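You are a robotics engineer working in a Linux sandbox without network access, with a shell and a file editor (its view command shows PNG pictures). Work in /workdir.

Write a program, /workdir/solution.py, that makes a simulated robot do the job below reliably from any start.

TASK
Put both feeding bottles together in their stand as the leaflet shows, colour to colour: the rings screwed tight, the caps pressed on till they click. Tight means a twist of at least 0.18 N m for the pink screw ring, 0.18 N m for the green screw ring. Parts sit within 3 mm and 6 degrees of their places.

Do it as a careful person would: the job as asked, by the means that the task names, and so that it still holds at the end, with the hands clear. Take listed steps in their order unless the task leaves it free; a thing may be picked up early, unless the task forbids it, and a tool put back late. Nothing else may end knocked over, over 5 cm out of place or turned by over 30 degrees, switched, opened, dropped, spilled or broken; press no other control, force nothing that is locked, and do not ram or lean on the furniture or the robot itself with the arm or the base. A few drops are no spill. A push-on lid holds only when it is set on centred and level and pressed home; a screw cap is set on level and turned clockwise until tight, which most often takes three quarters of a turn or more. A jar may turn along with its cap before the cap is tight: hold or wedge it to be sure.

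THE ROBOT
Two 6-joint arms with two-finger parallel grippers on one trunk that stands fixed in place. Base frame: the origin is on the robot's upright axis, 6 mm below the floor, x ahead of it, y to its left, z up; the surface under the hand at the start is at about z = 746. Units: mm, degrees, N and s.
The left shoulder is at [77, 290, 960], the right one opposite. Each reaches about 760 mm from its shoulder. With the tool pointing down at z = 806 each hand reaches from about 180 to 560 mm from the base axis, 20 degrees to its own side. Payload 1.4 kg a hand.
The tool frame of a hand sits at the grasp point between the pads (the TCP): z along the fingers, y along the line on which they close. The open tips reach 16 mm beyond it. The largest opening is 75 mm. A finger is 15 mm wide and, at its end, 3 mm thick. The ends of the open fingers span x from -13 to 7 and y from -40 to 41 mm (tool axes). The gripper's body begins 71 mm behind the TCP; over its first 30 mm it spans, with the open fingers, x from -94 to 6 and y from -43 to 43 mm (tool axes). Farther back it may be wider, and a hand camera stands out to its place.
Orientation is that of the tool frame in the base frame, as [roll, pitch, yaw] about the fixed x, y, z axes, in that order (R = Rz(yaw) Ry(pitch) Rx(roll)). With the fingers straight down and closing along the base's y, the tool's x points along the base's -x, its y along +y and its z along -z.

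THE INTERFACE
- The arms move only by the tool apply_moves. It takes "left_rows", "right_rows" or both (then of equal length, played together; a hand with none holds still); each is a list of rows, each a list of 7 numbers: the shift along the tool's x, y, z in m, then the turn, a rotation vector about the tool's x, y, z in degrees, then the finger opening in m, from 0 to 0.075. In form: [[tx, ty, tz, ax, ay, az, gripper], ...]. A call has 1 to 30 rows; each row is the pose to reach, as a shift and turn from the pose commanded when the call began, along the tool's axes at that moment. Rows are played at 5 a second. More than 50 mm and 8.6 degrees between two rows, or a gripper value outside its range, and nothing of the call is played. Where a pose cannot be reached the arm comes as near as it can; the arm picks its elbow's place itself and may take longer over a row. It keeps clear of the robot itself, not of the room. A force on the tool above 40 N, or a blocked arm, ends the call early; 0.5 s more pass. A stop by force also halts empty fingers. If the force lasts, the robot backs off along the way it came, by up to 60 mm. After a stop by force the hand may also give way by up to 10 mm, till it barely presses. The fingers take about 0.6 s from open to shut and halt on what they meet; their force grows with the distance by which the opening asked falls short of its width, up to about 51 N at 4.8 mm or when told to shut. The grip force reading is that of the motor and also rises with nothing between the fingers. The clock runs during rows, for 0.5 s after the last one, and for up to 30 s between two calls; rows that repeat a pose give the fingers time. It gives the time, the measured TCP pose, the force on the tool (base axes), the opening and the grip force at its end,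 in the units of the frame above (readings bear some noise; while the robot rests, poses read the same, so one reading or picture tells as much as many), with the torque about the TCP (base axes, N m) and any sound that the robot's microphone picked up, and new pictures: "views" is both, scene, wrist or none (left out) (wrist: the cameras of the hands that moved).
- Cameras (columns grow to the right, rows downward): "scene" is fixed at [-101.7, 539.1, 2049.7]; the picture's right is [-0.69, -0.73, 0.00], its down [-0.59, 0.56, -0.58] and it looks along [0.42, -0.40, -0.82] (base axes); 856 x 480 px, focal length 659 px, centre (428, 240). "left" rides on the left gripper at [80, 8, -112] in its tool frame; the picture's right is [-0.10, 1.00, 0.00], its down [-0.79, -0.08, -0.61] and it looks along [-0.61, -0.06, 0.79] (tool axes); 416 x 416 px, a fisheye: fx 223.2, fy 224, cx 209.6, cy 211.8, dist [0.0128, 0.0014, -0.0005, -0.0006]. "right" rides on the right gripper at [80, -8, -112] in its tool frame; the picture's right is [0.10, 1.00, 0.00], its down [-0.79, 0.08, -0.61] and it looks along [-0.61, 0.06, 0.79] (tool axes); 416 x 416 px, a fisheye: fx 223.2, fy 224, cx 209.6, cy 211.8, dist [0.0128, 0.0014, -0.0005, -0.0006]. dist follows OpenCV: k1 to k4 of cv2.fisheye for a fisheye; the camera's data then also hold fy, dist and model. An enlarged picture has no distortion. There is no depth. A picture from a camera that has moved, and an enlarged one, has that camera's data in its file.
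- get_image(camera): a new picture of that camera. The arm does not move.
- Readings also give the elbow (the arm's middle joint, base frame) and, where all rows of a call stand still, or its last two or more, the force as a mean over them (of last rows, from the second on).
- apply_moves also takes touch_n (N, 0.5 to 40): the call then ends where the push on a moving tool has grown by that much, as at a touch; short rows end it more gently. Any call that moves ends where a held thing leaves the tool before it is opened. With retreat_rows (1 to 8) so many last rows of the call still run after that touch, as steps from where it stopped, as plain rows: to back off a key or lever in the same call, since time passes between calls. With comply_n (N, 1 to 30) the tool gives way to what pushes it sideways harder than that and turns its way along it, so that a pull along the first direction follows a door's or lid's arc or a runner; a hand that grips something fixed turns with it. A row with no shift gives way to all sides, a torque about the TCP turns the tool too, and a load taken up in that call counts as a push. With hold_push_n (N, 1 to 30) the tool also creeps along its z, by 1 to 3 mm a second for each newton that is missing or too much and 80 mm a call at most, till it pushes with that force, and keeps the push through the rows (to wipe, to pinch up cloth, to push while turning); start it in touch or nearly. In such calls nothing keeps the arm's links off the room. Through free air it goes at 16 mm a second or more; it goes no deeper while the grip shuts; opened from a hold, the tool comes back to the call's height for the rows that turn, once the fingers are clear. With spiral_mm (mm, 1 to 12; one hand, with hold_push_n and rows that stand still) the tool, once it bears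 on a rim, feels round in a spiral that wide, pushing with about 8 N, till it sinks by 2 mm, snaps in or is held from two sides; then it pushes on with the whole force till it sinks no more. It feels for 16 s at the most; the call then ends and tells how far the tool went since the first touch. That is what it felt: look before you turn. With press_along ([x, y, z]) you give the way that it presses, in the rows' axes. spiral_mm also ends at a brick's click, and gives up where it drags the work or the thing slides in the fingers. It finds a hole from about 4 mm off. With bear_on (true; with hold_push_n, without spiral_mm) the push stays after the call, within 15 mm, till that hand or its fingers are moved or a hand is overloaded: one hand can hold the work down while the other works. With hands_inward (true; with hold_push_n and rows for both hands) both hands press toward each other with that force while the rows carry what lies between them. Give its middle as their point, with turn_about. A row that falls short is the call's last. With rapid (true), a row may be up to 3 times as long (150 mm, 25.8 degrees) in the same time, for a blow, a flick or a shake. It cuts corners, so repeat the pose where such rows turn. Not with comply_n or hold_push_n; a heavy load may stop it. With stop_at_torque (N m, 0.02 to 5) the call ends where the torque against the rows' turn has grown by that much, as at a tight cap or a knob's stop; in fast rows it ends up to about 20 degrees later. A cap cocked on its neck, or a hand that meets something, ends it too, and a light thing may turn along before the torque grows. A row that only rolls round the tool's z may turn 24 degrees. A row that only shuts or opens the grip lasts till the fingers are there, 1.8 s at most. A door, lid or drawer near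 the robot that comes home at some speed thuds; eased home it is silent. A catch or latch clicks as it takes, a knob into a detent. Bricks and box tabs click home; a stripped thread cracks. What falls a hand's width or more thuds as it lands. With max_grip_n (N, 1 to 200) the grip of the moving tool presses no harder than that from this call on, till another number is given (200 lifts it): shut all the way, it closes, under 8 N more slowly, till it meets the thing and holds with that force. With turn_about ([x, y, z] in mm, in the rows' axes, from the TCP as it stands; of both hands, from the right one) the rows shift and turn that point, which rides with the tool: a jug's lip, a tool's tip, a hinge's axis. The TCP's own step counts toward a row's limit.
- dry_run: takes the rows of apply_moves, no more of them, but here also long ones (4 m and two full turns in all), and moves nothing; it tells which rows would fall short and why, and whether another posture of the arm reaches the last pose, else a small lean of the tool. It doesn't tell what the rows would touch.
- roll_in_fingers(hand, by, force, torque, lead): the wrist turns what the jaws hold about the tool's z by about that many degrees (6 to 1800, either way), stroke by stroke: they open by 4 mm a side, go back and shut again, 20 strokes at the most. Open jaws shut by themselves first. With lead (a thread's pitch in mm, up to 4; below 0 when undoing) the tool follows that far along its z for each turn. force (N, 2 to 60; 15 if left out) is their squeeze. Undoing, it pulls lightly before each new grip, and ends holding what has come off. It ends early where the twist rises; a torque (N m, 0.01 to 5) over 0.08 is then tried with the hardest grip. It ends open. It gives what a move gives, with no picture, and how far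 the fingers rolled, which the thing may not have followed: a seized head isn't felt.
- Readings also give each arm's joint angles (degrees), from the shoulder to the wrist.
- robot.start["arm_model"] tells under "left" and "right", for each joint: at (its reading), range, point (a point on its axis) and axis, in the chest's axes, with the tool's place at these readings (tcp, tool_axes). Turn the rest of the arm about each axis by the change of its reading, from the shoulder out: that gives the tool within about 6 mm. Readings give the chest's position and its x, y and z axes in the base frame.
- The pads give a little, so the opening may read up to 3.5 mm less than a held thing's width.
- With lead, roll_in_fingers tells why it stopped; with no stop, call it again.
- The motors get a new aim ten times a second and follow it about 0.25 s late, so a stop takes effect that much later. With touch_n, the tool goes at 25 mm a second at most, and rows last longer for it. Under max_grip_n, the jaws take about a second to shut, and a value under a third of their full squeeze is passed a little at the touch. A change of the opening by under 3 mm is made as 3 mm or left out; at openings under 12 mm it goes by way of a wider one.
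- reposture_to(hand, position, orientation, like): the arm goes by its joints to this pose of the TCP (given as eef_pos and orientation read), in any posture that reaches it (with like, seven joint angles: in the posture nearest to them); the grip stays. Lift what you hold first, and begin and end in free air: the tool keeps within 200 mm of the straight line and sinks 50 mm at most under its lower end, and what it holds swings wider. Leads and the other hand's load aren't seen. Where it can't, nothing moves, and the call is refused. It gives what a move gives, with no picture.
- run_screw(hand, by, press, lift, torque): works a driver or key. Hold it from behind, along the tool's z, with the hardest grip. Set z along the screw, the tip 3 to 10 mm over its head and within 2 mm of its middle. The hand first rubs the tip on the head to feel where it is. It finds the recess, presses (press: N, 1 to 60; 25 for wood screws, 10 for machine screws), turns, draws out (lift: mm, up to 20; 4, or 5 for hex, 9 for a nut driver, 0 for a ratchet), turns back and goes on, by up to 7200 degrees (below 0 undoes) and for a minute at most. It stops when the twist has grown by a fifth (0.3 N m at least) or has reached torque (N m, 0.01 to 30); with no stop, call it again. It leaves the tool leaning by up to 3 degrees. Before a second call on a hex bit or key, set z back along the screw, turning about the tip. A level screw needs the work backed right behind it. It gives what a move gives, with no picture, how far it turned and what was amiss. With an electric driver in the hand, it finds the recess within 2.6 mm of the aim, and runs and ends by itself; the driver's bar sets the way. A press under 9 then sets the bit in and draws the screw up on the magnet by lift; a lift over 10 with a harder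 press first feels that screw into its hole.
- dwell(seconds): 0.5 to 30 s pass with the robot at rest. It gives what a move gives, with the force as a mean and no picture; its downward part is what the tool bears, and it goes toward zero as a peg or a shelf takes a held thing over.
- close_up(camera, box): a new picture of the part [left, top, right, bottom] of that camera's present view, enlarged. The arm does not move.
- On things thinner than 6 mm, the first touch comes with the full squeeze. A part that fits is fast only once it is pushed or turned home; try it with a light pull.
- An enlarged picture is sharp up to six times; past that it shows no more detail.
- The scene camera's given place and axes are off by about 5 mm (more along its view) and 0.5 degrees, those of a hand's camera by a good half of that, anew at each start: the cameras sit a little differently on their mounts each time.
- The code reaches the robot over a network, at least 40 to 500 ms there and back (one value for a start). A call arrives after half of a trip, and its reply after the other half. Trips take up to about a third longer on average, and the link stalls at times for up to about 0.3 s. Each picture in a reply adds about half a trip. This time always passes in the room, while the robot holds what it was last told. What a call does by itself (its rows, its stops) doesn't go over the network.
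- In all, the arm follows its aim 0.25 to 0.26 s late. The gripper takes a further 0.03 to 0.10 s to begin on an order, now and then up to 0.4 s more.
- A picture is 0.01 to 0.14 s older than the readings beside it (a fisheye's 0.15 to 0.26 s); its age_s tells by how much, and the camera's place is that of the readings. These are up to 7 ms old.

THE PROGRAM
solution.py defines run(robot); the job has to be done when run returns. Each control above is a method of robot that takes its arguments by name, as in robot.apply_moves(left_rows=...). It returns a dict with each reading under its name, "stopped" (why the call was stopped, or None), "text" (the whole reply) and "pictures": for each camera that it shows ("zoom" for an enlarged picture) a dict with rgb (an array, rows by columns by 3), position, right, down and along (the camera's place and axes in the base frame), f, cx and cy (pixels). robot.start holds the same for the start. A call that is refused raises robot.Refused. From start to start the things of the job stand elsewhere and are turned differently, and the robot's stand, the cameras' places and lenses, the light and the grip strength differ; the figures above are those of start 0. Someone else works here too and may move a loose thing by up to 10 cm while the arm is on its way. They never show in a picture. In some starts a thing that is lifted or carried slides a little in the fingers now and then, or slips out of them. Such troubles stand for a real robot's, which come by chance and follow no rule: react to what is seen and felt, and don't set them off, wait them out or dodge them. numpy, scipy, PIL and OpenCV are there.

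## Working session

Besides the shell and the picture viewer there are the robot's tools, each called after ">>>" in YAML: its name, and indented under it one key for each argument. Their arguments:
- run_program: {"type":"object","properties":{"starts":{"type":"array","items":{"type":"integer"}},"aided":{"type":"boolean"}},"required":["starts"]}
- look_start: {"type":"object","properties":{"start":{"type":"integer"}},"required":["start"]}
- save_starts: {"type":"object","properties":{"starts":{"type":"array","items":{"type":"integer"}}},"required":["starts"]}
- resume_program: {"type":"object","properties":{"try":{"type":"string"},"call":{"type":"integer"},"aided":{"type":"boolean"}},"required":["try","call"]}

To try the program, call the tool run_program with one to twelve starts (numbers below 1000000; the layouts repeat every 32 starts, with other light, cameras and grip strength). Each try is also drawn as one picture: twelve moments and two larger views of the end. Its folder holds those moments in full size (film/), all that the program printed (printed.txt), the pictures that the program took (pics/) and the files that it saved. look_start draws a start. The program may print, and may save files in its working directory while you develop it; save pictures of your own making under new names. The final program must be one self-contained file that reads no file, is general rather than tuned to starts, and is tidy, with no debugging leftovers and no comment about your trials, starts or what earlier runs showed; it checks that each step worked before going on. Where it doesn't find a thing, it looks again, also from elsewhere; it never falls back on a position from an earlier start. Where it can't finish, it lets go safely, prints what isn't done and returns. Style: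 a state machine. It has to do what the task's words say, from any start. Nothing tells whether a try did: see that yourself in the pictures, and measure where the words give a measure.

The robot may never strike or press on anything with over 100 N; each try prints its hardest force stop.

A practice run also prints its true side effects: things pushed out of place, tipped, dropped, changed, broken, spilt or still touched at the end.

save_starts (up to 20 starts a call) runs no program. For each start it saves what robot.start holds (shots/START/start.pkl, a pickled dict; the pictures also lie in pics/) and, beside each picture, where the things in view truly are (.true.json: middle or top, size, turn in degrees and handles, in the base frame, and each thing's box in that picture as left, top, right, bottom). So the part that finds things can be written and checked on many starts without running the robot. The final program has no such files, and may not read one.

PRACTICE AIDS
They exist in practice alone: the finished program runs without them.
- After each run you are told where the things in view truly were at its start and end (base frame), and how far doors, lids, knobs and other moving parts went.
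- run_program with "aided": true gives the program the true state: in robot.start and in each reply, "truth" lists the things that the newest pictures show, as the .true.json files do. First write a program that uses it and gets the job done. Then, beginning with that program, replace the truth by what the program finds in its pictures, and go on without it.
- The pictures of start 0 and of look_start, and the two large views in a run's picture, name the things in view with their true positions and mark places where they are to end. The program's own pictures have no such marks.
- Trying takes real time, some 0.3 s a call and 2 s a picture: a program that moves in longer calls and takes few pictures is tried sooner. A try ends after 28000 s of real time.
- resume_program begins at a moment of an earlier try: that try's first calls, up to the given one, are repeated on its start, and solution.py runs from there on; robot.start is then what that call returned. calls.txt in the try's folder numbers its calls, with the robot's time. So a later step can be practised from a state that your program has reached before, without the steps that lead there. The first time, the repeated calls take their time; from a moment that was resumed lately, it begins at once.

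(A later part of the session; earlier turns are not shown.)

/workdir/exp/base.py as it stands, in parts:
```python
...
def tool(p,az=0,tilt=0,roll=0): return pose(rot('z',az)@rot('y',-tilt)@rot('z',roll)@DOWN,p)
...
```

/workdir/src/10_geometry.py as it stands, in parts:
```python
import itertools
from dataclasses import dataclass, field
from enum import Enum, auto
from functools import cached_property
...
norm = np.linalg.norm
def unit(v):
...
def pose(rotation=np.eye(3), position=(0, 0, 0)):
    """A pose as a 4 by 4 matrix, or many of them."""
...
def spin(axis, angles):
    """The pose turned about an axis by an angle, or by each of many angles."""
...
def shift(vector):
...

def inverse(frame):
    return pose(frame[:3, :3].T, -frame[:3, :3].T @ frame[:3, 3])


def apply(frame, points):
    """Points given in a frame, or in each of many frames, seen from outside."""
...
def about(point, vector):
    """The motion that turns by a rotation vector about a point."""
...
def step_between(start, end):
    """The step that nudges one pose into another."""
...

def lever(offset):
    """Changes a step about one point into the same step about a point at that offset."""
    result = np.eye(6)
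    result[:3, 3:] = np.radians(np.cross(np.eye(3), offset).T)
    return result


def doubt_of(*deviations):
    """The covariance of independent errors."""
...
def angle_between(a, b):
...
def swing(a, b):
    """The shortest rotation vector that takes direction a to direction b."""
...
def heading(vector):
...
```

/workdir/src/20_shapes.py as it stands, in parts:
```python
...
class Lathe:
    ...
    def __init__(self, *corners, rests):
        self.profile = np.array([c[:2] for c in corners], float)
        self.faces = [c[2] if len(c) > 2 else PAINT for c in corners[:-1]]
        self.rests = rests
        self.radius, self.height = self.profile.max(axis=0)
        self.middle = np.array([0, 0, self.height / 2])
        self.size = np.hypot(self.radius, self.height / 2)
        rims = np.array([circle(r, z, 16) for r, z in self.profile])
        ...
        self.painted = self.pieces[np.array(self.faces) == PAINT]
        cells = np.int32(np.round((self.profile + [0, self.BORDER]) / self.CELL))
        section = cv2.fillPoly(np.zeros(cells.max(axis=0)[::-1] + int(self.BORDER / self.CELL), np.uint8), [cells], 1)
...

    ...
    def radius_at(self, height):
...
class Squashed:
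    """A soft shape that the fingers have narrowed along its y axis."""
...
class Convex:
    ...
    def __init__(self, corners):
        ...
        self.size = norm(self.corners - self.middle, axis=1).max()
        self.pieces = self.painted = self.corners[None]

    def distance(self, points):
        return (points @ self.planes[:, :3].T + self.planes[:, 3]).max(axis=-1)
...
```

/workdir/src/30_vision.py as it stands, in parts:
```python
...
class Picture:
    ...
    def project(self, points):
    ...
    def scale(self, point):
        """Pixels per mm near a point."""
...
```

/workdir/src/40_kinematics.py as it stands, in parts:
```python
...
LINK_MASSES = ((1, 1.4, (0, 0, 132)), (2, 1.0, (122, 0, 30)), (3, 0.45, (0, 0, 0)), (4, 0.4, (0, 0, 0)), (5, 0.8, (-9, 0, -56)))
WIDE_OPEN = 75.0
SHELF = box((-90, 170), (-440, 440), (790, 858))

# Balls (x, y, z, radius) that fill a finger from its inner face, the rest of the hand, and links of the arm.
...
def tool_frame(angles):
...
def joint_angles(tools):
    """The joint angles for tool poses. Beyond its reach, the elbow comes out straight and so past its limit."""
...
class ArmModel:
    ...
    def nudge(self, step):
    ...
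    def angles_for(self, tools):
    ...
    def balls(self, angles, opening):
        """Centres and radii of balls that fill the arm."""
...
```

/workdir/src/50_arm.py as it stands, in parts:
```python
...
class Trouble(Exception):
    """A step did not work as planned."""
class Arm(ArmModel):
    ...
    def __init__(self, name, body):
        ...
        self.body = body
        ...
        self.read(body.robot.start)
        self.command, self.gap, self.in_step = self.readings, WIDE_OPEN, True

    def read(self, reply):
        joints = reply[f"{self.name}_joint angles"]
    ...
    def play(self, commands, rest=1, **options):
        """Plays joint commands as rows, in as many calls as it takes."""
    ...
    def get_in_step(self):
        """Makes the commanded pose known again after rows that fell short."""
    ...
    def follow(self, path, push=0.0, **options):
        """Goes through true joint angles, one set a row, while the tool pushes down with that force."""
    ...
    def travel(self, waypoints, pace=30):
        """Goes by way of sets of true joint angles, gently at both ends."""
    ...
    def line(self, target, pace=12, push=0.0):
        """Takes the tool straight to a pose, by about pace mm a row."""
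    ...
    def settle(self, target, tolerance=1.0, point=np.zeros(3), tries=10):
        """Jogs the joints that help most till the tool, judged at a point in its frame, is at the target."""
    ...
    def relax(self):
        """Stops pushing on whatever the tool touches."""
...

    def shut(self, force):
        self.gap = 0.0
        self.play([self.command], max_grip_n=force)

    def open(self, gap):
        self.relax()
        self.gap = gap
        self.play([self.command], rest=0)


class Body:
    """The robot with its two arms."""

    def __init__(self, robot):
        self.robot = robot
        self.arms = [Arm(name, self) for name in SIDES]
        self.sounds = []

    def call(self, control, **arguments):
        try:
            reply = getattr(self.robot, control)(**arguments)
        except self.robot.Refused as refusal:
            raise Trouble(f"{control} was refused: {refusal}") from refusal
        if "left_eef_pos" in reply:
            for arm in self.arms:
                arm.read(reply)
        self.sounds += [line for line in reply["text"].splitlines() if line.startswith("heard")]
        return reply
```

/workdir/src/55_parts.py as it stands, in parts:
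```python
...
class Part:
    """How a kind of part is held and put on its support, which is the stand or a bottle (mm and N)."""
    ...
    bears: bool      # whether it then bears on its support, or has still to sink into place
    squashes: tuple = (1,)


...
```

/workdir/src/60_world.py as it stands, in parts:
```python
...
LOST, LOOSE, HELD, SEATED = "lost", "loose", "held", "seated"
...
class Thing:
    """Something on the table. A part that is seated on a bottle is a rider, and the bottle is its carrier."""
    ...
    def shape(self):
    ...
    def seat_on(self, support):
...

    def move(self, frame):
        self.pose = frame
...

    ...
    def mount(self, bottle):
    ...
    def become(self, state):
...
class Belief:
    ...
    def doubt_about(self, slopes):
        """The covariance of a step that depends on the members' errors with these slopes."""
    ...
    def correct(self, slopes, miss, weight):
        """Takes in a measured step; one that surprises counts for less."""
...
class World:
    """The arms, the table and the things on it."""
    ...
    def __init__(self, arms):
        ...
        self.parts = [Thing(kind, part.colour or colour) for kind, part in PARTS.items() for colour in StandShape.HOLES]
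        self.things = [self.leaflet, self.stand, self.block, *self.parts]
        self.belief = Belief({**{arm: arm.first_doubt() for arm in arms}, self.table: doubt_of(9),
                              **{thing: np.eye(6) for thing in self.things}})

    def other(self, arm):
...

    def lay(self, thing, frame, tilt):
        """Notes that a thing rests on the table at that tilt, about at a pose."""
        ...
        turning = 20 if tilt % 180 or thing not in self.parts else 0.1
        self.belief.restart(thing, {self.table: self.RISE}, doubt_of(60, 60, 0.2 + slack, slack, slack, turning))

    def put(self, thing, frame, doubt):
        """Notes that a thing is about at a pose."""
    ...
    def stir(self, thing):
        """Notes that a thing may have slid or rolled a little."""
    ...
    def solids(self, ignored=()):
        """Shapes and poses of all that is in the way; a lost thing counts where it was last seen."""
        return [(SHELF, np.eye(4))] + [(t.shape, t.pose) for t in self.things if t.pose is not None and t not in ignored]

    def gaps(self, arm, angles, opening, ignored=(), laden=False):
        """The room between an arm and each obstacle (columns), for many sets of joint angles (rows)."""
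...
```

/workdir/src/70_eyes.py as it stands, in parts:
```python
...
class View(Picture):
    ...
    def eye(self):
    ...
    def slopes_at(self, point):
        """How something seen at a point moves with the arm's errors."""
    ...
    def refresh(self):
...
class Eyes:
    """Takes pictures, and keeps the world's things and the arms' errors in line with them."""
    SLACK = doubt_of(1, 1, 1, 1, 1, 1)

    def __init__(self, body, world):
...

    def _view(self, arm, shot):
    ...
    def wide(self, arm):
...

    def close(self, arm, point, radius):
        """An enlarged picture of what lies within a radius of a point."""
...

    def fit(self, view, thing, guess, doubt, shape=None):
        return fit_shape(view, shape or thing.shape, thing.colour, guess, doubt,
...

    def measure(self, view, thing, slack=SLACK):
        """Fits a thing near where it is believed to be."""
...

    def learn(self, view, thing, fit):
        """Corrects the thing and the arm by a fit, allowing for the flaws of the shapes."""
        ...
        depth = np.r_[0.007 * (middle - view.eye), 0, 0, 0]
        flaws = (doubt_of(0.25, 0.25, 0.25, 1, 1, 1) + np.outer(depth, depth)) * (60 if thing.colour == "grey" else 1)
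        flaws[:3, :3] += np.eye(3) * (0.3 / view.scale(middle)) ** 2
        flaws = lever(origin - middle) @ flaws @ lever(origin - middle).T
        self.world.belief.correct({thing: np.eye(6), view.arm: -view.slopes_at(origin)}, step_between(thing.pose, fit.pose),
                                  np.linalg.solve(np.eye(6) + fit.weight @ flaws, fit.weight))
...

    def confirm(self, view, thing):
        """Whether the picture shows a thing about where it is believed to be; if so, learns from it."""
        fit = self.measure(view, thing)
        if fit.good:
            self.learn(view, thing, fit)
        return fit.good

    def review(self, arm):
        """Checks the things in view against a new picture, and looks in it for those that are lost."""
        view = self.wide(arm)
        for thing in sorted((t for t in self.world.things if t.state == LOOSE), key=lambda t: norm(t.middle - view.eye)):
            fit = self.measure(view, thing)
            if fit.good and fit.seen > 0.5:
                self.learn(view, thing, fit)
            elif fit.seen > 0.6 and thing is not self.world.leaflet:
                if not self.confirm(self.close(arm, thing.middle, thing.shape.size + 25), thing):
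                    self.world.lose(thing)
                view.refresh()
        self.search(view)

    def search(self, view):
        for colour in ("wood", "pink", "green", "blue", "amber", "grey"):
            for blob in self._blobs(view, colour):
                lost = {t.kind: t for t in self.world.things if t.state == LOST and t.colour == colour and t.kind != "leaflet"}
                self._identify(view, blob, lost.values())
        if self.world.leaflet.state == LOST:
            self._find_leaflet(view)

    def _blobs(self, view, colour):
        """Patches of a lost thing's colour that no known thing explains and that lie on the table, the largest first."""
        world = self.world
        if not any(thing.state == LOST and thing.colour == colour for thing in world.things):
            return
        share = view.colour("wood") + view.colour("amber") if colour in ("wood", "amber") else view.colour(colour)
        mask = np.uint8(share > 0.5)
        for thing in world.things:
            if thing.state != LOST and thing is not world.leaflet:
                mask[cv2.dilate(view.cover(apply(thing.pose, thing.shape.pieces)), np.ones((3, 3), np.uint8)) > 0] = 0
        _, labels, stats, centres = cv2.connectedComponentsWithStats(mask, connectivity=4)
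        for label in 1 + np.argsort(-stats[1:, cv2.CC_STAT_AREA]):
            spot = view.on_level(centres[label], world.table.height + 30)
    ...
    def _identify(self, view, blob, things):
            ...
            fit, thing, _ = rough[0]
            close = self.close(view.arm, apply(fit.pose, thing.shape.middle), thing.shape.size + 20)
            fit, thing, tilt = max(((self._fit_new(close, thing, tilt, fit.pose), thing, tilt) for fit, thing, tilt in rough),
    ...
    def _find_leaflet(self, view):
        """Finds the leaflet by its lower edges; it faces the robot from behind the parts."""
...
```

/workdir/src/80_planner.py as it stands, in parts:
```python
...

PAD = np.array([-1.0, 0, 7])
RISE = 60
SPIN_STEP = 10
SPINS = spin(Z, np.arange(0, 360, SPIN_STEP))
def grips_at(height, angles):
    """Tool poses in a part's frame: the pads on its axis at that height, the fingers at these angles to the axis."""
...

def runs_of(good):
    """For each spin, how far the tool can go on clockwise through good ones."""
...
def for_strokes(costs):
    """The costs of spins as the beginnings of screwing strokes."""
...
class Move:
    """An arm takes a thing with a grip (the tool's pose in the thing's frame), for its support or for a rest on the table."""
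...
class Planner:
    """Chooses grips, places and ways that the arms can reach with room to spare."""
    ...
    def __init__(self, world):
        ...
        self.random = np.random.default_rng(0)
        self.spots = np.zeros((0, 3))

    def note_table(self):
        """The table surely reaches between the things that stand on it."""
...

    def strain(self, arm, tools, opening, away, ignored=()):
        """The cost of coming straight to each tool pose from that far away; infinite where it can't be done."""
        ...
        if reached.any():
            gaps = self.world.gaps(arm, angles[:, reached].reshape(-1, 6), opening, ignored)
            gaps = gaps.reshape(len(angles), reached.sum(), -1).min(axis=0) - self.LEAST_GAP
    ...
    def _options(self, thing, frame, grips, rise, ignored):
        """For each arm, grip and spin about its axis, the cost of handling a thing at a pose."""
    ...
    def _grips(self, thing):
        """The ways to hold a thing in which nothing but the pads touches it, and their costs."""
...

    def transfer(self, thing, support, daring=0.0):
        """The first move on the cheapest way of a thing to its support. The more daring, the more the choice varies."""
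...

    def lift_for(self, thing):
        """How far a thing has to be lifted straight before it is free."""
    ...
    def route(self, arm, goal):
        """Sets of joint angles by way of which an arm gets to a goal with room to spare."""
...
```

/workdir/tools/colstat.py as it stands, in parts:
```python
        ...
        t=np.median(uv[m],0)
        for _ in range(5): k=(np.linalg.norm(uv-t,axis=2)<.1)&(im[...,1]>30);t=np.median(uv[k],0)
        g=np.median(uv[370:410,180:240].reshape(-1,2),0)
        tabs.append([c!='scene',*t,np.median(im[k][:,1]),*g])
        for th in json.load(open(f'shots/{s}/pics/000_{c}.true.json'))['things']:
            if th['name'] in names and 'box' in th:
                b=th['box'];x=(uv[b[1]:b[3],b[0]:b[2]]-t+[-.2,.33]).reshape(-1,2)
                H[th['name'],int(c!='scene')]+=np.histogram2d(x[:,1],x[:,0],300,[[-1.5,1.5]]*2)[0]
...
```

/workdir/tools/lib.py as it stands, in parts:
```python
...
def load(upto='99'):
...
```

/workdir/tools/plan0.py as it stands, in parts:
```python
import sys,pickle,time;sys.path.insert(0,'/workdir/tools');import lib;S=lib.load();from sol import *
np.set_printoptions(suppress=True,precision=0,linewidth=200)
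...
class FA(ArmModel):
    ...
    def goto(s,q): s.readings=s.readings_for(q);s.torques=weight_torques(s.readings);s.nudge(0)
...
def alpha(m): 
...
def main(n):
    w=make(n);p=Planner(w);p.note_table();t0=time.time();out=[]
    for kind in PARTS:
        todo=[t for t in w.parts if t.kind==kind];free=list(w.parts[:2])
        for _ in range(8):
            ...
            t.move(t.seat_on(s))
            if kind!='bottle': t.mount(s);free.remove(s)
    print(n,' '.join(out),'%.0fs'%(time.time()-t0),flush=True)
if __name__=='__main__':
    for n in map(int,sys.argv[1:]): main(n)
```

```bash
cd /workdir && python3 - <<'EOF'
def sub(path, old, new):
    s=open(path).read(); assert old in s, (path, old[:60]); open(path,'w').write(s.replace(old,new))
def between(path, a, b, new):
    s=open(path).read(); i=s.index(a); j=s.index(b,i) if b else len(s); open(path,'w').write(s[:i]+new+s[j:])
open('tools/ed.py','w').write('''def sub(path, old, new):
    path=full(path); s=open(path).read(); assert s.count(old)==1, (path, s.count(old), old[:60]); open(path,'w').write(s.replace(old,new))
def between(path, a, b, new):
    path=full(path); s=open(path).read(); i=s.index(a); j=s.index(b,i+1) if b else len(s); open(path,'w').write(s[:i]+new+s[j:])
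def full(p):
    import glob
    return glob.glob('/workdir/src/%d_*.py'%p)[0] if isinstance(p,int) else p
''')
sub('src/10_geometry.py','''def inverse(frame):''','''def raised(frame, height):
    return shift(height * Z) @ frame


def inverse(frame):''')
sub('src/10_geometry.py','''def lever(offset):''','''def alike(a, b, distance, angle):
    """Whether two poses differ by less than that."""
    step = step_between(a, b)
    return norm(step[:3]) < distance and norm(step[3:]) < angle


def lever(offset):''')
sub('src/10_geometry.py','''import itertools
''','''import itertools
from contextlib import suppress
''')
# ---- world
sub('src/60_world.py','''        self.things = [self.leaflet, self.stand, self.block, *self.parts]
''','''        self.things = [self.leaflet, self.stand, self.block, *self.parts]
        self.bottles, self.foreseen = self.parts[:2], []
''')
sub('src/60_world.py','for t in self.things if t.pose is not None and t not in ignored]','for t in self.things + self.foreseen if t.pose is not None and t not in ignored]')
sub('src/60_world.py','''    def lay(self, thing, frame, tilt):''','''    def places_for(self, thing):
        """The supports that are ready for a thing."""
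        if thing.kind == "bottle":
            return [self.stand] if self.stand.state == LOOSE else []
        return [bottle for bottle in self.bottles if self.stands(bottle) and list(PARTS)[len(bottle.family):][:1] == [thing.kind]
                and thing.colour in (bottle.colour, thing.part.colour)]

    def stands(self, bottle):
        """Whether a bottle is in its hole."""
        return bottle.state == self.stand.state == LOOSE and bottle.sits_on(self.stand)

    def note_seated(self):
        for thing in self.parts[len(self.bottles):]:
            for bottle in self.places_for(thing):
                if thing.state == LOOSE and thing.sits_on(bottle):
                    thing.mount(bottle)

    def open_steps(self):
        """The kinds of part, with their bottles, that are not done yet, in the order of the leaflet."""
        def done(kind, bottle):
            if kind == "bottle":
                return self.stands(bottle)
            return any(rider.kind == kind and (rider.fast or kind not in ("ring", "cap")) for rider in bottle.riders)

        return [(kind, bottle) for kind in PARTS for bottle in self.bottles if not done(kind, bottle)]

    def lay(self, thing, frame, tilt, spread=60):''')
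sub('src/60_world.py','doubt_of(60, 60, 0.2 + slack, slack, slack, turning))','doubt_of(spread, spread, 0.2 + slack, slack, slack, min(turning, spread)))')
sub('src/60_world.py','''    def move(self, frame):''','''    def sits_on(self, support):
        off = inverse(self.seat_on(support)) @ self.pose
        aside, above, tilt = self.part.leeway
        return norm(apply(off, self.part.holds[0] * Z)[:2]) < aside and -5 < off[2, 3] < above and angle_between(off[:3, 2], Z) < tilt

    def move(self, frame):''')
between('src/55_parts.py','    squashes: tuple',None,'''    leeway: tuple    # how far aside, how high and how tilted it may be seen and still count as seated
    squashes: tuple = (1,)


# In the order of the leaflet.
PARTS = {
    "bottle": Part(None, seat=8, holds=(86, 45), opening=75, squeeze=30,
                   hover=52, entry=34, release=0, bears=True, leeway=(12, 8, 7)),
    "tube": Part("blue", seat=28, holds=(101, 66), opening=64, squeeze=20,
                 hover=116, entry=24, release=8, bears=False, leeway=(4, 3.5, 8)),
    "teat": Part("amber", seat=132, holds=(13,), opening=58, squeeze=6,
                 hover=34, entry=12, release=4, bears=False, leeway=(3.5, 2.5, 6), squashes=(0.7, 0.78, 0.86, 0.94)),
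    "ring": Part(None, seat=113.3, holds=(12.5, 16), opening=75, squeeze=30,
                 hover=74, entry=27, release=5.5, bears=True, leeway=(4, 9, 7)),
    "cap": Part(None, seat=130, holds=(19,), opening=75, squeeze=14,
                hover=58, entry=13, release=3, bears=True, leeway=(3.5, 5, 6), squashes=(0.93, 0.97, 1)),
}


''')
# ---- arm
between('src/50_arm.py','    def shut(self','class Body','''    def shut(self, force):
        self.gap = 0.0
        self.play([self.command], max_grip_n=force)
        self.width = self.opening

    def holds(self):
        """Whether the fingers are still about as far apart as when they shut on something."""
        return self.gap == 0 and self.opening > max(0.5 * self.width, 3)

    def take(self, thing):
        """Makes a thing the load; the pads have centred it and brought its axis into their plane."""
        hold = inverse(self.tool) @ thing.pose
        axis = unit(hold[:3, 2] * [1, 0, 1])
        origin = apply(about(PAD, swing(hold[:3, 2], axis)), hold[:3, 3])
        self.load, self.hold = thing, pose(np.c_[np.cross(Y, axis), Y, axis], origin * [1, 0, 1])
        thing.become(HELD)
        self.nudge(0)

    def open(self, gap):
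        self.relax()
        self.gap, self.load = gap, None
        self.play([self.command], rest=0)

    def back_out(self):
        """Goes back the way it came to something."""
        way_out, self.way_out = self.way_out, None
        if way_out is not None:
            self.line(way_out)


''')
sub('src/50_arm.py','''WIDE_OPEN, True
''','''WIDE_OPEN, True
        self.width, self.way_out = 0.0, None
''')
sub('src/40_kinematics.py','''WIDE_OPEN = 75.0
''','''WIDE_OPEN = 75.0
PAD = np.array([-1.0, 0, 7])
''')
sub('src/80_planner.py','''PAD = np.array([-1.0, 0, 7])
''','')
# ---- eyes
between('src/70_eyes.py','    def close(self','    def fit(self','''    def close(self, arm, points, margin=15):
        """An enlarged picture of some points, with a margin round them."""
        lens = self.lenses[arm]
        lens.refresh()
        size = lens.rgb.shape[0]
        pixels = np.clip(lens.project(points), 0, size)
        half = int(np.clip(np.ptp(pixels, axis=0).max() / 2 + margin * lens.scale(points.mean(axis=0)), size / 12, size / 3))
        middle = np.clip((pixels.min(axis=0) + pixels.max(axis=0)) / 2, half, size - half).astype(int)
        reply = self.body.call("close_up", camera=arm.name, box=np.r_[middle - half, middle + half].tolist())
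        return self._view(arm, reply["pictures"]["zoom"])

    def look_at(self, arm, *things):
        return self.close(arm, np.vstack([apply(thing.pose, thing.shape.landmarks) for thing in things]))

''')
between('src/70_eyes.py','    def measure(self','    def learn(self','''    def measure(self, view, thing, slack=1):
        """Fits a thing near where it is believed to be."""
        doubt = self.world.belief.doubt_about({**thing.slopes, view.arm: -view.slopes_at(thing.pose[:3, 3])})
        carry = lever(thing.pose[:3, 3] - thing.middle)
        return self.fit(view, thing, thing.pose, doubt + slack ** 2 * carry @ carry.T)

''')
sub('src/70_eyes.py','''    SLACK = doubt_of(1, 1, 1, 1, 1, 1)
''','''    NEAR = 330
''')
sub('src/70_eyes.py','''(60 if thing.colour == "grey" else 1)''','''(60 if thing.colour == "grey" else 9 if thing.carrier else 1)''')
sub('src/70_eyes.py','''correct({thing: np.eye(6), view''','''correct({**thing.slopes, view''')
sub('src/70_eyes.py','''self.close(view.arm, apply(fit.pose, thing.shape.middle), thing.shape.size + 20)''','''self.close(view.arm, apply(fit.pose, thing.shape.corners), 25)''')
between('src/70_eyes.py','    def confirm(self','    def search(self','''    def confirm(self, view, thing):
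        """Learns from a thing if the picture shows it where it is believed to be. False where it is missing there."""
        fit = self.measure(view, thing)
        if fit.good and (fit.seen > 0.4 or view.fisheye is None):
            self.learn(view, thing, fit)
        return fit.good or fit.seen < 0.4

    def review(self, arm):
        """Checks the things in view against a new picture, and looks in it for those that are lost."""
        view = self.wide(arm)
        loose = sorted((t for t in self.world.things if t.state == LOOSE), key=lambda t: norm(t.middle - view.eye))
        missing = [t for t in loose if not self.confirm(view, t) and t is not self.world.leaflet and norm(t.middle - view.eye) < self.NEAR]
        for thing in missing:
            self.world.stir(thing)
            if not self.confirm(self.look_at(arm, thing), thing):
                thing.become(LOST)
        view.refresh()
        self.search(view)
        return view

    def find_at(self, view, thing, frame):
        """Looks for a part about at a pose, however it is propped up there. Tells whether it is found."""
        carry = lever(frame[:3, 3] - apply(frame, thing.part.holds[0] * Z))
        fits = [self.fit(view, thing, frame, carry @ doubt_of(*[spread] * 3, *[1.5 * spread] * 3) @ carry.T) for spread in (2, 6)]
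        fit = max(fits, key=lambda one: one.merit + 0.05 * (one is fits[0]))
        if fit.good:
            self.world.put(thing, fit.pose, carry @ doubt_of(8, 8, 8, 0.5, 0.5, 0.1) @ carry.T)
            self.learn(view, thing, fit)
        return fit.good

    def find_in_hand(self, view):
        """Measures how the load sits between the fingers. Tells whether it is found."""
        arm, thing = view.arm, view.arm.load
        pad = apply(arm.tool, PAD)
        for spread, swung in ((1, 0), (3, 0), (3, 25), (3, -25), (3, 50), (3, -50)):
            guess = about(pad, swung * arm.tool[:3, 1]) @ thing.pose
            carry = lever(guess[:3, 3] - pad) @ np.kron(np.eye(2), arm.tool[:3, :3])
            doubt = spread ** 2 * carry @ doubt_of(2, 1, 2, 1.5, 3, 1.5) @ carry.T
            fit = max((self.fit(view, thing, guess, doubt, Squashed(thing.shape, share)) for share in thing.part.squashes),
                      key=lambda one: one.merit)
            if fit.good:
                arm.hold = inverse(arm.tool) @ fit.pose
                arm.nudge(0)
                return True
        return False

''')
sub('src/70_eyes.py','''        if self.world.leaflet.state == LOST:
            self._find_leaflet(view)
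''','''        if self.world.leaflet.state == LOST:
            self._find_leaflet(view)
        for thing in self.world.parts:
            if thing.state == LOST and thing.pose is not None:
                self._find_again(view, thing)

    def _find_again(self, view, thing):
        """Looks for a lost part where it was, and where it belongs."""
        for frame in [thing.seat_on(support) for support in self.world.places_for(thing)] + [thing.pose]:
            if self.fit(view, thing, frame, doubt_of(4, 4, 4, 4, 4, 4)).support > 0.45:
                found = self.find_at(self.close(view.arm, apply(frame, thing.shape.corners)), thing, frame)
                view.refresh()
                if found:
                    return
''')
sub('src/20_shapes.py','''        cells = np.int32(np.round((self.profile''','''        self.landmarks = self.painted.reshape(-1, 3)
        cells = np.int32(np.round((self.profile''')
sub('src/20_shapes.py','''        self.pieces = self.painted = self.corners[None]
''','''        self.pieces = self.painted = self.corners[None]
        self.landmarks = self.corners
''')
# ---- planner
between('src/80_planner.py','    def transfer(self','    def lift_for(self','''    def _takes(self, thing, grips):
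        """For each arm and grip, the best tool pose in the thing's frame for taking it where it is, and its cost.

        Where that is hard, more spins are tried, and a thin stem is taken askew: the fingers turn it as they shut.
        """
        pads = shift(apply(grips, PAD[None])[:, 0])
        thin = np.array([thing.shape.radius_at(height) < 8 for height in pads[:, 2, 3]])
        best = np.full((len(self.world.arms), len(grips)), np.inf)
        takes, phase, skews = np.broadcast_to(grips, best.shape + (4, 4)), 0, np.zeros(len(grips))
        for _ in range(30):
            varied = spin(Z, phase) @ pads @ spin(X, skews) @ np.linalg.inv(pads) @ grips
            costs = self._options(thing, thing.pose, varied, self.lift_for(thing), self.world.foreseen) + (skews[:, None] / 25) ** 2
            takes = np.where((costs.min(axis=2) < best)[..., None, None], SPINS[costs.argmin(axis=2)] @ varied, takes)
            best = np.minimum(best, costs.min(axis=2))
            if best.min() < 6:
                break
            phase, skews = self.random.uniform(0, SPIN_STEP), thin * self.random.uniform(-55, 55)
        return takes, best + self.daring * self.random.random(best.shape)

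    def transfer(self, thing, support, direct=True):
        """The first move on the cheapest way of a thing to its support, which may lead by rests on the table."""
        grips, grip_costs = self._grips(thing)
        takes, start = self._takes(thing, grips)
        end = self._options(thing, thing.seat_on(support), grips, max(RISE, thing.part.hover), thing.family)
        end = (for_strokes(end) if thing.kind == "ring" else end).min(axis=2) + grip_costs
        onward, rests = end[None], []
        if not direct or (start + end).min() > start.min() + end.min() + self.REGRIP_COST:
            rests = self.rests(thing)
            stops = np.reshape([self._options(thing, rest, grips, RISE, thing.family).min(axis=2) for rest in rests], (-1, *end.shape))
            for _ in range(3):
                values = (stops + onward.min(axis=0)).min(axis=(1, 2), keepdims=True) + self.REGRIP_COST
                onward = np.concatenate([end[None], stops + grip_costs + values])
        totals = start + onward
        totals[0] += 0 if direct else np.inf
        stop, arm, grip = np.unravel_index(np.argmin(totals), totals.shape)
        return Move(totals.min(), self.world.arms[arm], thing, takes[arm, grip], *((None, rests[stop - 1]) if stop else (support, None)))

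    def rescue(self):
        """A move that brings a part out from where the bottles in their stand would shut it off, if there is one."""
        world = self.world
        bottles = [Thing(bottle.kind, bottle.colour, bottle.seat_on(world.stand)) for bottle in world.bottles]
        world.foreseen = bottles + [Thing("teat", "amber", raised(bottle.pose, PARTS["teat"].seat)) for bottle in bottles]
        moves = []
        for thing in world.parts[len(bottles):]:
            if thing.state == LOOSE and not moves:
                grips = self._grips(thing)[0]
                now, later = (self._options(thing, thing.pose, grips, RISE, ignored).min() for ignored in (world.foreseen, world.bottles))
                if later > now + self.REGRIP_COST:
                    moves = [move for move in [self.transfer(thing, bottles[thing.colour == "green"], direct=False)] if move.cost < np.inf]
        world.foreseen = []
        return moves

    def regrip(self, rider, to_screw):
        """The move that takes hold of a part on its bottle."""
        grips, grip_costs = self._grips(rider)
        costs = self._options(rider, rider.pose, grips, RISE, ())
        costs = (for_strokes(costs) if to_screw else costs) + (grip_costs + self.daring * self.random.random(costs.shape[:2]))[..., None]
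        arm, grip, turned = np.unravel_index(np.argmin(costs), costs.shape)
        return Move(costs.min(), self.world.arms[arm], rider, SPINS[turned] @ grips[grip], rider.carrier)

    def placing(self, arm, frames, final):
        """Which of some poses is best for the load of an arm, and the best spin about its axis there."""
        thing = arm.load
        rise = max(RISE, thing.part.hover) if final else RISE
        costs = np.reshape([self._options(thing, frame, inverse(arm.hold)[None], rise, thing.family)[self.world.arms.index(arm)]
                            for frame in frames], (-1, len(SPINS)))
        if np.isinf(costs).all():
            raise Trouble(f"the {thing} cannot be put down as it is held")
        choice, turned = np.unravel_index(np.argmin(np.minimum(for_strokes(costs), costs + 99) if final and thing.kind == "ring" else costs), costs.shape)
        return frames[choice], SPINS[turned]

    def stroke(self, arm, frame, step):
        """Sets of joint angles that turn the tool clockwise about the axis of a frame, as far as it goes well."""
        def turned(angles):
            return frame @ spin(Z, -angles) @ inverse(frame) @ arm.tool

        costs = self.strain(arm, turned(np.arange(10, 250, 5)), arm.opening, 0, [*arm.load.family, *self.world.arms])
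        reach = 5 + 5 * np.cumprod(costs < costs.min() + 7).sum()
        return arm.angles_for(turned(np.arange(0, reach + 1, step)))

    def meeting(self, arm):
        """A pose for the bottle that an arm holds by its ring, and a grip on its foot for the other arm."""
        holder, count, level = self.world.other(arm), 200, self.world.table.height
        ignored = [*arm.load.family, *self.world.arms]
        frames = (shift(self.random.uniform((300, -220, level + 50), (580, 220, level + 220), (count, 3)))
                  @ spin(X, self.random.uniform(-35, 35, count)) @ spin(Y, self.random.uniform(-25, 25, count)))[:, None] @ SPINS
        tools, clamps = frames @ inverse(arm.hold), frames @ FOOT_GRIP
        turning = self.strain(arm, tools, arm.opening, 0, ignored, laden=True)
        holding = self.strain(holder, clamps, WIDE_OPEN, -RISE * clamps[..., :3, 2], ignored)
        starts = for_strokes(turning)
        totals = starts.min(axis=1) + holding.min(axis=1) + (frames[:, 0, 2, 3] - level) / 150
        for i in np.argsort(totals)[:np.isfinite(totals).sum()]:
            start, side = np.argmin(starts[i]), np.argmin(holding[i])
            centres, radii = arm.balls(arm.angles_for(tools[i, np.isfinite(turning[i])]), arm.opening)
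            others, sizes = holder.balls(holder.angles_for(clamps[i, side]), WIDE_OPEN)
            if (norm(centres[:, :, None] - others, axis=3) - sizes - radii[:, None]).min() > 8:
                return frames[i, start], inverse(frames[i, start]) @ clamps[i, side]
        raise Trouble("there is no room for the hands to meet")

    def lookout(self, arm, mount, point):
        """Joint angles, different each time, at which the camera of an arm looks toward a point."""
        angles = self.random.uniform((-80, -15, -45, -80, -40, -100), (80, 60, 30, -12, 40, 100), (400, 6))
        angles = angles[self.world.gaps(arm, angles, WIDE_OPEN).min(axis=1) > self.TRAVEL_GAP]
        tools = arm.base @ tool_frame(angles)
        cameras = tools @ mount
        sights = point - cameras[:, :3, 3]
        scores = (unit(sights) * cameras[:, :3, 2]).sum(axis=1) - abs(norm(sights, axis=1) - 300) / 1000
        return angles[np.argmax(scores - 9 * (tools[:, 2, 3] < self.world.table.height + 190))]

''')
sub('src/80_planner.py','''def runs_of(good):''','''FOOT_GRIP = grips_at(16, 90) @ shift(19 * Z)


def runs_of(good):''')
sub('src/80_planner.py','''        self.spots = np.zeros((0, 3))
''','''        self.spots = np.zeros((0, 3))
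        self.daring = 0
''')
sub('src/80_planner.py','away, ignored=()):','away, ignored=(), laden=False):')
sub('src/80_planner.py','reshape(-1, 6), opening, ignored)','reshape(-1, 6), opening, ignored, laden)')
EOF
cat > src/90_job.py <<'EOF'
# ---------------------------------------------------------------- the job, as a state machine

class State(Enum):
    SURVEY = auto()
    CHOOSE = auto()
    SEARCH = auto()
    PICK = auto()
    LIFT = auto()
    CARRY = auto()
    PLACE = auto()
    SCREW = auto()
    CLAMP = auto()
    TIGHTEN = auto()
    PRESS = auto()
    RELEASE = auto()
    CHECK = auto()
    RECOVER = auto()
    FINISH = auto()
    DONE = auto()


class Job:
    """Each state has a method of its name, which does a step, checks it and returns the next state."""
    # Tool poses from a shoulder: bearing to its own side, distance, height, tilt outward, lean and roll.
    PARKED = (45, 270, 50, 10, 0, 0)
    LOOKOUTS = ((-20, 330, 100, 32, 0, 0), (-45, 270, 50, 8, 0, 0), (-50, 400, 60, 25, 10, -55), (15, 330, 60, 25, -10, 50))
    MOST_STATES, MOST_SETBACKS, MOST_SEARCHES, MOST_TRIES_A_HOLD = 1500, 12, 12, 3
    TIGHT = 0.3           # N m, with a margin over what is asked
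    SCREW_PUSH = 10       # N; it also keeps the bottle from turning in its hole
    THREAD_TURN = 640     # degrees after which a ring should be down
    PRESS_PUSHES = (6, 12, 17, 21, 25, 29, 33)

    def __init__(self, robot):
        self.body = Body(robot)
        self.world = World(self.body.arms)
        self.eyes = Eyes(self.body, self.world)
        self.planner = Planner(self.world)
        self.move = self.spin = self.released = self.failed = None
        self.fewest_open = len(self.world.open_steps())
        self.setbacks = self.searches = self.tries = 0

    def run(self, state=State.SURVEY):
        for count in itertools.count():
            if state is State.DONE:
                return
            if count > self.MOST_STATES or self.setbacks > self.MOST_SETBACKS:
                state = State.FINISH
            state = self.step(state)

    def step(self, state):
        try:
            return getattr(self, state.name.lower())()
        except Trouble as trouble:
            print(f"{state.name.lower()}: {trouble}")
            self.setbacks += 1
            self.tries += 1
            if state is not State.RECOVER:
                self.failed = state
            return State.RECOVER

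    @staticmethod
    def posture(arm, bearing, distance, height, tilt, lean, roll):
        return joint_angles(spin(Z, bearing * arm.side) @ shift((distance, 0, height)) @ spin(Y, 180 - tilt)
                            @ spin(X, lean * arm.side) @ spin(Z, roll * arm.side))

    def go(self, arm, angles):
        if norm(angles - arm.angles) > 4:
            arm.travel(self.planner.route(arm, angles))

    def park(self, arm):
        self.go(arm, self.posture(arm, *self.PARKED))

    def goal(self):
        """Where the load is to come to rest."""
        move = self.move
        return (move.arm.load.seat_on(move.support) if move.support else move.rest) @ self.spin

    def tool_over_goal(self, height):
        return raised(self.goal(), height) @ inverse(self.move.arm.hold)

    def check_load(self, view):
        if not view.arm.holds() or not self.eyes.find_in_hand(view):
            raise Trouble(f"the {view.arm.load} is not in the hand as it should be")

    def is_down(self, ring):
        return ring.turned >= self.THREAD_TURN and ring.proud < 2.5

    # ------------------------------------------------------------ the states

    def survey(self):
        """Looks over the table from high up with both cameras."""
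        for arm in self.body.arms:
            arm.travel([self.posture(arm, *self.PARKED)])
        for arm in self.body.arms:
            for lookout in self.LOOKOUTS:
                arm.travel([self.posture(arm, *lookout)])
                self.eyes.review(arm)
            arm.travel([self.posture(arm, *self.PARKED)])
        return State.CHOOSE

    def choose(self):
        """Plans the next move for the first step of the leaflet that is not done."""
        world, planner = self.world, self.planner
        world.note_seated()
        steps = world.open_steps()
        if len(steps) < self.fewest_open:
            self.fewest_open, self.setbacks = len(steps), 0
        if not steps:
            return State.FINISH
        if any(thing.state == LOST for thing in [world.stand, *world.parts]):
            return State.SEARCH if self.searches < self.MOST_SEARCHES else State.FINISH
        planner.note_table()
        planner.daring, self.searches = self.setbacks, 0
        kind = steps[0][0]
        begun = [rider for bottle in world.bottles for rider in bottle.riders if rider.kind == kind and (kind, bottle) in steps]
        moves = [planner.regrip(rider, kind == "ring" and not self.is_down(rider)) for rider in begun]
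        if len(steps) == len(world.parts):
            moves = planner.rescue()
        moves = moves or [planner.transfer(thing, support) for thing in world.parts for support in world.places_for(thing)
                          if thing.kind == kind and thing.state == LOOSE and not thing.sits_on(support)]
        self.move = min(moves, key=lambda move: move.cost)
        if self.move.cost == np.inf:
            raise Trouble(f"no way was found to handle a {kind}")
        return State.PICK

    def search(self):
        """Looks for a lost thing from a new place: first near where it was, then anywhere."""
        world, random = self.world, self.planner.random
        thing = next(thing for thing in [world.stand, *world.parts] if thing.state == LOST)
        spot = random.uniform((250, -500), (700, 500))
        if thing.pose is not None and self.searches < self.MOST_SEARCHES / 2:
            spot = thing.middle[:2] + random.normal(0, 40 * self.searches, 2)
        self.searches += 1
        arm = min(world.arms, key=lambda arm: norm(spot - arm.shoulder[:2, 3]) + random.uniform(0, 200))
        self.park(world.other(arm))
        self.go(arm, self.planner.lookout(arm, self.eyes.lenses[arm].mount, np.r_[spot, world.table.height]))
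        self.eyes.review(arm)
        return State.CHOOSE

    def pick(self):
        """Goes over a thing, sees that it is still there, and takes hold of it."""
        arm, thing, grip = self.move.arm, self.move.thing, self.move.grip
        planned, arm.gap, self.tries = thing.pose @ grip, thing.part.opening, 0
        self.park(self.world.other(arm))
        self.go(arm, arm.angles_for(raised(planned, RISE)))
        self.world.stir(thing.carrier or thing)
        self.eyes.review(arm)
        if LOST in (thing.state, (thing.carrier or thing).state) or not alike(planned, thing.pose @ grip, 12, 8):
            return State.CHOOSE
        arm.way_out = raised(thing.pose @ grip, RISE)
        arm.settle(arm.way_out, tolerance=4)
        arm.line(raised(thing.pose @ grip, 2))
        if not self.eyes.confirm(self.eyes.look_at(arm, thing), thing):
            thing.become(LOST)
            raise Trouble(f"the {thing} is not between the fingers")
        arm.settle(thing.pose @ grip, point=PAD)
        arm.shut(thing.part.squeeze)
        width = 2 * thing.shape.radius_at(apply(grip, PAD)[2])
        if not min(thing.part.squashes) * width - 7 < arm.opening < width + 5:
            raise Trouble(f"the fingers shut to {arm.opening} mm on the {thing}")
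        if thing.state == SEATED and not self.is_down(thing):
            arm.take(thing)
            return State.SCREW if thing.kind == "ring" else State.PRESS
        if thing.state == SEATED:
            self.move.support = self.world.stand
        arm.take(thing.carrier or thing)
        return State.LIFT

    def lift(self):
        arm = self.move.arm
        arm.way_out = raised(arm.tool, self.planner.lift_for(arm.load))
        arm.back_out()
        if not arm.holds():
            raise Trouble(f"the {arm.load} did not come along")
        return State.CARRY if arm.load is self.move.thing else State.CLAMP

    def carry(self):
        """Takes the load over its place, and looks at both."""
        move, arm = self.move, self.move.arm
        if self.tries >= self.MOST_TRIES_A_HOLD or (move.support and move.support not in self.world.places_for(arm.load)):
            move.support, places = None, self.planner.rests(arm.load)
        else:
            places = [arm.load.seat_on(move.support) if move.support else move.rest]
        move.rest, self.spin = self.planner.placing(arm, places, bool(move.support))
        hover = arm.load.part.hover if move.support else RISE
        planned = self.tool_over_goal(hover)
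        self.go(arm, arm.angles_for(planned))
        if move.support:
            self.world.stir(move.support)
        self.check_load(self.eyes.review(arm))
        if (move.support and move.support.state == LOST) or not alike(planned, self.tool_over_goal(hover), 15, 10):
            raise Trouble(f"the {arm.load} or its place has shifted")
        return State.PLACE

    def place(self):
        """Lines the load up by eye and lowers it."""
        arm, support, part = self.move.arm, self.move.support, self.move.arm.load.part
        arm.way_out = self.tool_over_goal(part.hover if support else RISE)
        arm.settle(arm.way_out, tolerance=3, point=arm.hold[:3, 3])
        if not support:
            arm.line(self.tool_over_goal(6))
            arm.settle(self.tool_over_goal(0), tolerance=1.5)
            return State.RELEASE
        point = PAD if part.hover > 100 else arm.hold[:3, 3]
        arm.line(self.tool_over_goal(part.entry + 2))
        for _ in range(3):
            view, before = self.eyes.look_at(arm, arm.load, support), arm.tool
            self.eyes.confirm(view, support)
            self.check_load(view)
            arm.settle(self.tool_over_goal(part.entry), tolerance=0.8, point=point)
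            if alike(before, arm.tool, 5, 4):
                break
        arm.line(self.tool_over_goal(part.release - 2 * part.bears), pace=5)
        if not part.bears:
            arm.settle(self.tool_over_goal(part.release), tolerance=1.3, point=point, tries=3)
        if (arm.load.pose - self.goal())[2, 3] > part.release + 4:
            raise Trouble(f"the {arm.load} does not go down into its place")
        return {"ring": State.SCREW, "cap": State.PRESS}.get(arm.load.kind, State.RELEASE)

    def screw(self):
        """Turns a ring by one stroke while pushing its bottle into the stand."""
        arm, ring = self.move.arm, self.move.thing
        step, before = 4, arm.tool
        path = self.planner.stroke(arm, pose(self.move.support.pose[:3, :3], ring.pose[:3, 3]), step)
        arm.follow([path[0], path[0], *path], push=self.SCREW_PUSH * (1.6 if ring.turned > self.THREAD_TURN else 1), rest=2)
        ring.turned += -heading((arm.tool @ inverse(before))[:3, 0]) % 360
        return State.RELEASE

    def clamp(self):
        """Holds the bottle out by its ring, and takes its foot with the other hand."""
        arm, bottle = self.move.arm, self.move.arm.load
        holder = self.world.other(arm)
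        frame, grip = self.planner.meeting(arm)
        self.go(arm, arm.angles_for(frame @ inverse(arm.hold)))
        self.check_load(self.eyes.look_at(arm, bottle))
        holder.gap = WIDE_OPEN
        self.go(holder, holder.angles_for(bottle.pose @ grip @ shift(-RISE * Z)))
        holder.way_out = holder.tool
        view = self.eyes.close(holder, apply(bottle.pose, bottle.shape.corners))
        fit = self.eyes.fit(view, bottle, bottle.pose, doubt_of(4, 4, 4, 2, 2, 2))
        target = (fit.pose if fit.good else bottle.pose) @ grip
        holder.settle(target @ shift(-RISE * Z), tolerance=3)
        holder.line(target)
        holder.settle(target, tolerance=1.5)
        holder.shut(40)
        if not 44 < holder.opening < 56:
            raise Trouble(f"the foot of the {bottle} is not in the hand")
        return State.TIGHTEN

    def tighten(self):
        """Turns the ring in small steps till the hand on the bottle feels the twist."""
        arm, ring, bottle = self.move.arm, self.move.thing, self.move.arm.load
        holder, frame = self.world.other(arm), bottle.pose
        holder.relax()

        def twist():
            force, torque = holder.wrench[:3], holder.wrench[3:]
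            return -frame[:3, 2] @ (torque + np.cross(holder.tool[:3, 3] - frame[:3, 3], force) / 1000)

        idle = twist()
        for angles in self.planner.stroke(arm, frame, 3)[1:]:
            arm.follow([angles], rest=0)
            if twist() - max(idle, 0) > self.TIGHT:
                ring.fast = True
                break
        else:
            ring.turned = self.THREAD_TURN - 200
        arm.relax()
        holder.open(WIDE_OPEN)
        holder.back_out()
        self.park(holder)
        return State.CARRY

    def press(self):
        """Pushes a cap harder and harder till it clicks."""
        arm, cap = self.move.arm, self.move.thing
        arm.shut(40)
        self.body.sounds.clear()
        height = arm.tool[2, 3]
        for push in self.PRESS_PUSHES:
            arm.follow([arm.angles], push)
            cap.fast = any("snap" in sound or "click" in sound for sound in self.body.sounds)
            if cap.fast:
                return State.RELEASE
            if height - arm.tool[2, 3] > 8 + 0.8 * push:
                break
        raise Trouble(f"the {cap} did not click")

    def release(self):
        arm, self.released = self.move.arm, self.move.arm.load
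        self.released.become(LOST)
        arm.open(self.move.thing.part.opening)
        arm.way_out = raised(arm.tool, RISE)
        arm.back_out()
        return State.CHECK

    def check(self):
        """Looks how the thing that was let go has come to rest."""
        arm, support, thing = self.move.arm, self.move.support, self.released
        if support:
            self.world.stir(support)
            self.world.put(thing, thing.pose, doubt_of(3, 3, 3, 3, 3, 3))
            view = self.eyes.look_at(arm, thing, support)
            self.eyes.confirm(view, support)
            if not self.eyes.find_at(view, thing, thing.seat_on(support)):
                thing.become(LOST)
            if thing.state == LOST or not thing.sits_on(support):
                raise Trouble(f"the {thing} does not sit in its place")
        else:
            self.eyes.review(arm)
        return State.CHOOSE

    def recover(self):
        """Frees the hands after trouble. What is still held and free to be carried is put in its place anew."""
        carrying = self.failed in (State.LIFT, State.CARRY, State.PLACE, State.CLAMP, State.TIGHTEN)
        for arm in sorted(self.body.arms, key=lambda arm: bool(arm.load)):
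            arm.get_in_step()
            if arm.load and not (carrying and arm.holds()):
                return State.RELEASE
            if not arm.load and not arm.gap:
                arm.open(WIDE_OPEN)
            arm.back_out()
            if self.world.other(arm).load:
                self.park(arm)
        return State.CARRY if any(arm.load for arm in self.body.arms) else State.CHOOSE

    def finish(self):
        """Lets go of what is still held, takes the hands away and tells what is left undone."""
        for arm in sorted(self.body.arms, key=lambda arm: bool(arm.load)):
            with suppress(Trouble):
                arm.get_in_step()
                if arm.load:
                    self.move.support = None
                    self.move.rest, self.spin = self.planner.placing(arm, self.planner.rests(arm.load), False)
                    self.go(arm, arm.angles_for(self.tool_over_goal(RISE)))
                    self.place()
            with suppress(Trouble):
                arm.open(WIDE_OPEN)
                arm.back_out()
                self.park(arm)
        undone = [f"the {kind} step of the {bottle}" for kind, bottle in self.world.open_steps()]
        print("Not done: " + ", ".join(undone) if undone else "Both bottles are put together in their stand.")
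        return State.DONE


def run(robot):
    Job(robot).run()
EOF
python3 - <<'EOF'
import sys;sys.path.insert(0,'/workdir/tools');from ed import *
f='/workdir/tools/plan0.py'
sub(f,'''    for kind in PARTS:
''','''    for _ in range(5):
        ms=p.rescue()
        if not ms: break
        m=ms[0];out.append(f'RESCUE {m.thing.kind} {alpha(m):.0f}:{m.cost:.0f}');m.thing.move(m.rest)
    for kind in PARTS:
''')
sub(f,'''free.remove(s)
''','''free.remove(s)
            if kind=='ring':
                m=p.regrip(t,True);a=m.arm;a.goto(a.angles_for(t.pose@m.grip));a.opening=48;a.take(t);k=len(p.stroke(a,t.pose,1));a.load=None;t.mount(s)
                a.park();m=p.regrip(t,False);a=m.arm;a.goto(a.angles_for(t.pose@m.grip));P=s.pose;a.take(s);t1=time.time()
                a.goto(a.angles_for(raised(a.tool,60)))
                try:
                    fr,g=p.meeting(a);r1=p.route(a,a.angles_for(fr@inverse(a.hold)));a.goto(r1[-1]);o=w.other(a);r2=p.route(o,o.angles_for(fr@g@shift(-60*Z)))
                    out.append(f'[{k} {alpha(m):.0f} {fr[:3,3]} t{angle_between(fr[:3,2],Z):.0f} {len(p.stroke(a,fr,1))} {len(r1)}{len(r2)} {time.time()-t1:.0f}s]')
                except Trouble as e: out.append('**'+str(e))
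                a.load=None;s.become(LOOSE);s.move(P);a.park();a.opening=75
''')
EOF
export OMP_NUM_THREADS=1 OPENBLAS_NUM_THREADS=1; (python3 tools/plan0.py $(seq 0 15) > /tmp/a.txt 2>&1 &  python3 tools/plan0.py $(seq 16 31) > /tmp/b.txt 2>&1; wait); cat /tmp/a.txt /tmp/b.txt | sed -E 's/ (bo|te|ca)[LR]-?[0-9]+:[1-4]\b//g'
```

```text
Traceback (most recent call last):
  File "/workdir/tools/plan0.py", line 49, in <module>
    for n in map(int,sys.argv[1:]): main(n)
                                    ~~~~^^^
  File "/workdir/tools/plan0.py", line 39, in main
    m=p.regrip(t,True);a=m.arm;a.goto(a.angles_for(t.pose@m.grip));a.opening=48;a.take(t);k=len(p.stroke(a,t.pose,1));a.load=None;t.mount(s)
                                                                                ^^^^^^
AttributeError: 'FA' object has no attribute 'take'
Traceback (most recent call last):
  File "/workdir/tools/plan0.py", line 49, in <module>
    for n in map(int,sys.argv[1:]): main(n)
                                    ~~~~^^^
  File "/workdir/tools/plan0.py", line 39, in main
    m=p.regrip(t,True);a=m.arm;a.goto(a.angles_for(t.pose@m.grip));a.opening=48;a.take(t);k=len(p.stroke(a,t.pose,1));a.load=None;t.mount(s)
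                                                                                ^^^^^^
AttributeError: 'FA' object has no attribute 'take'
```

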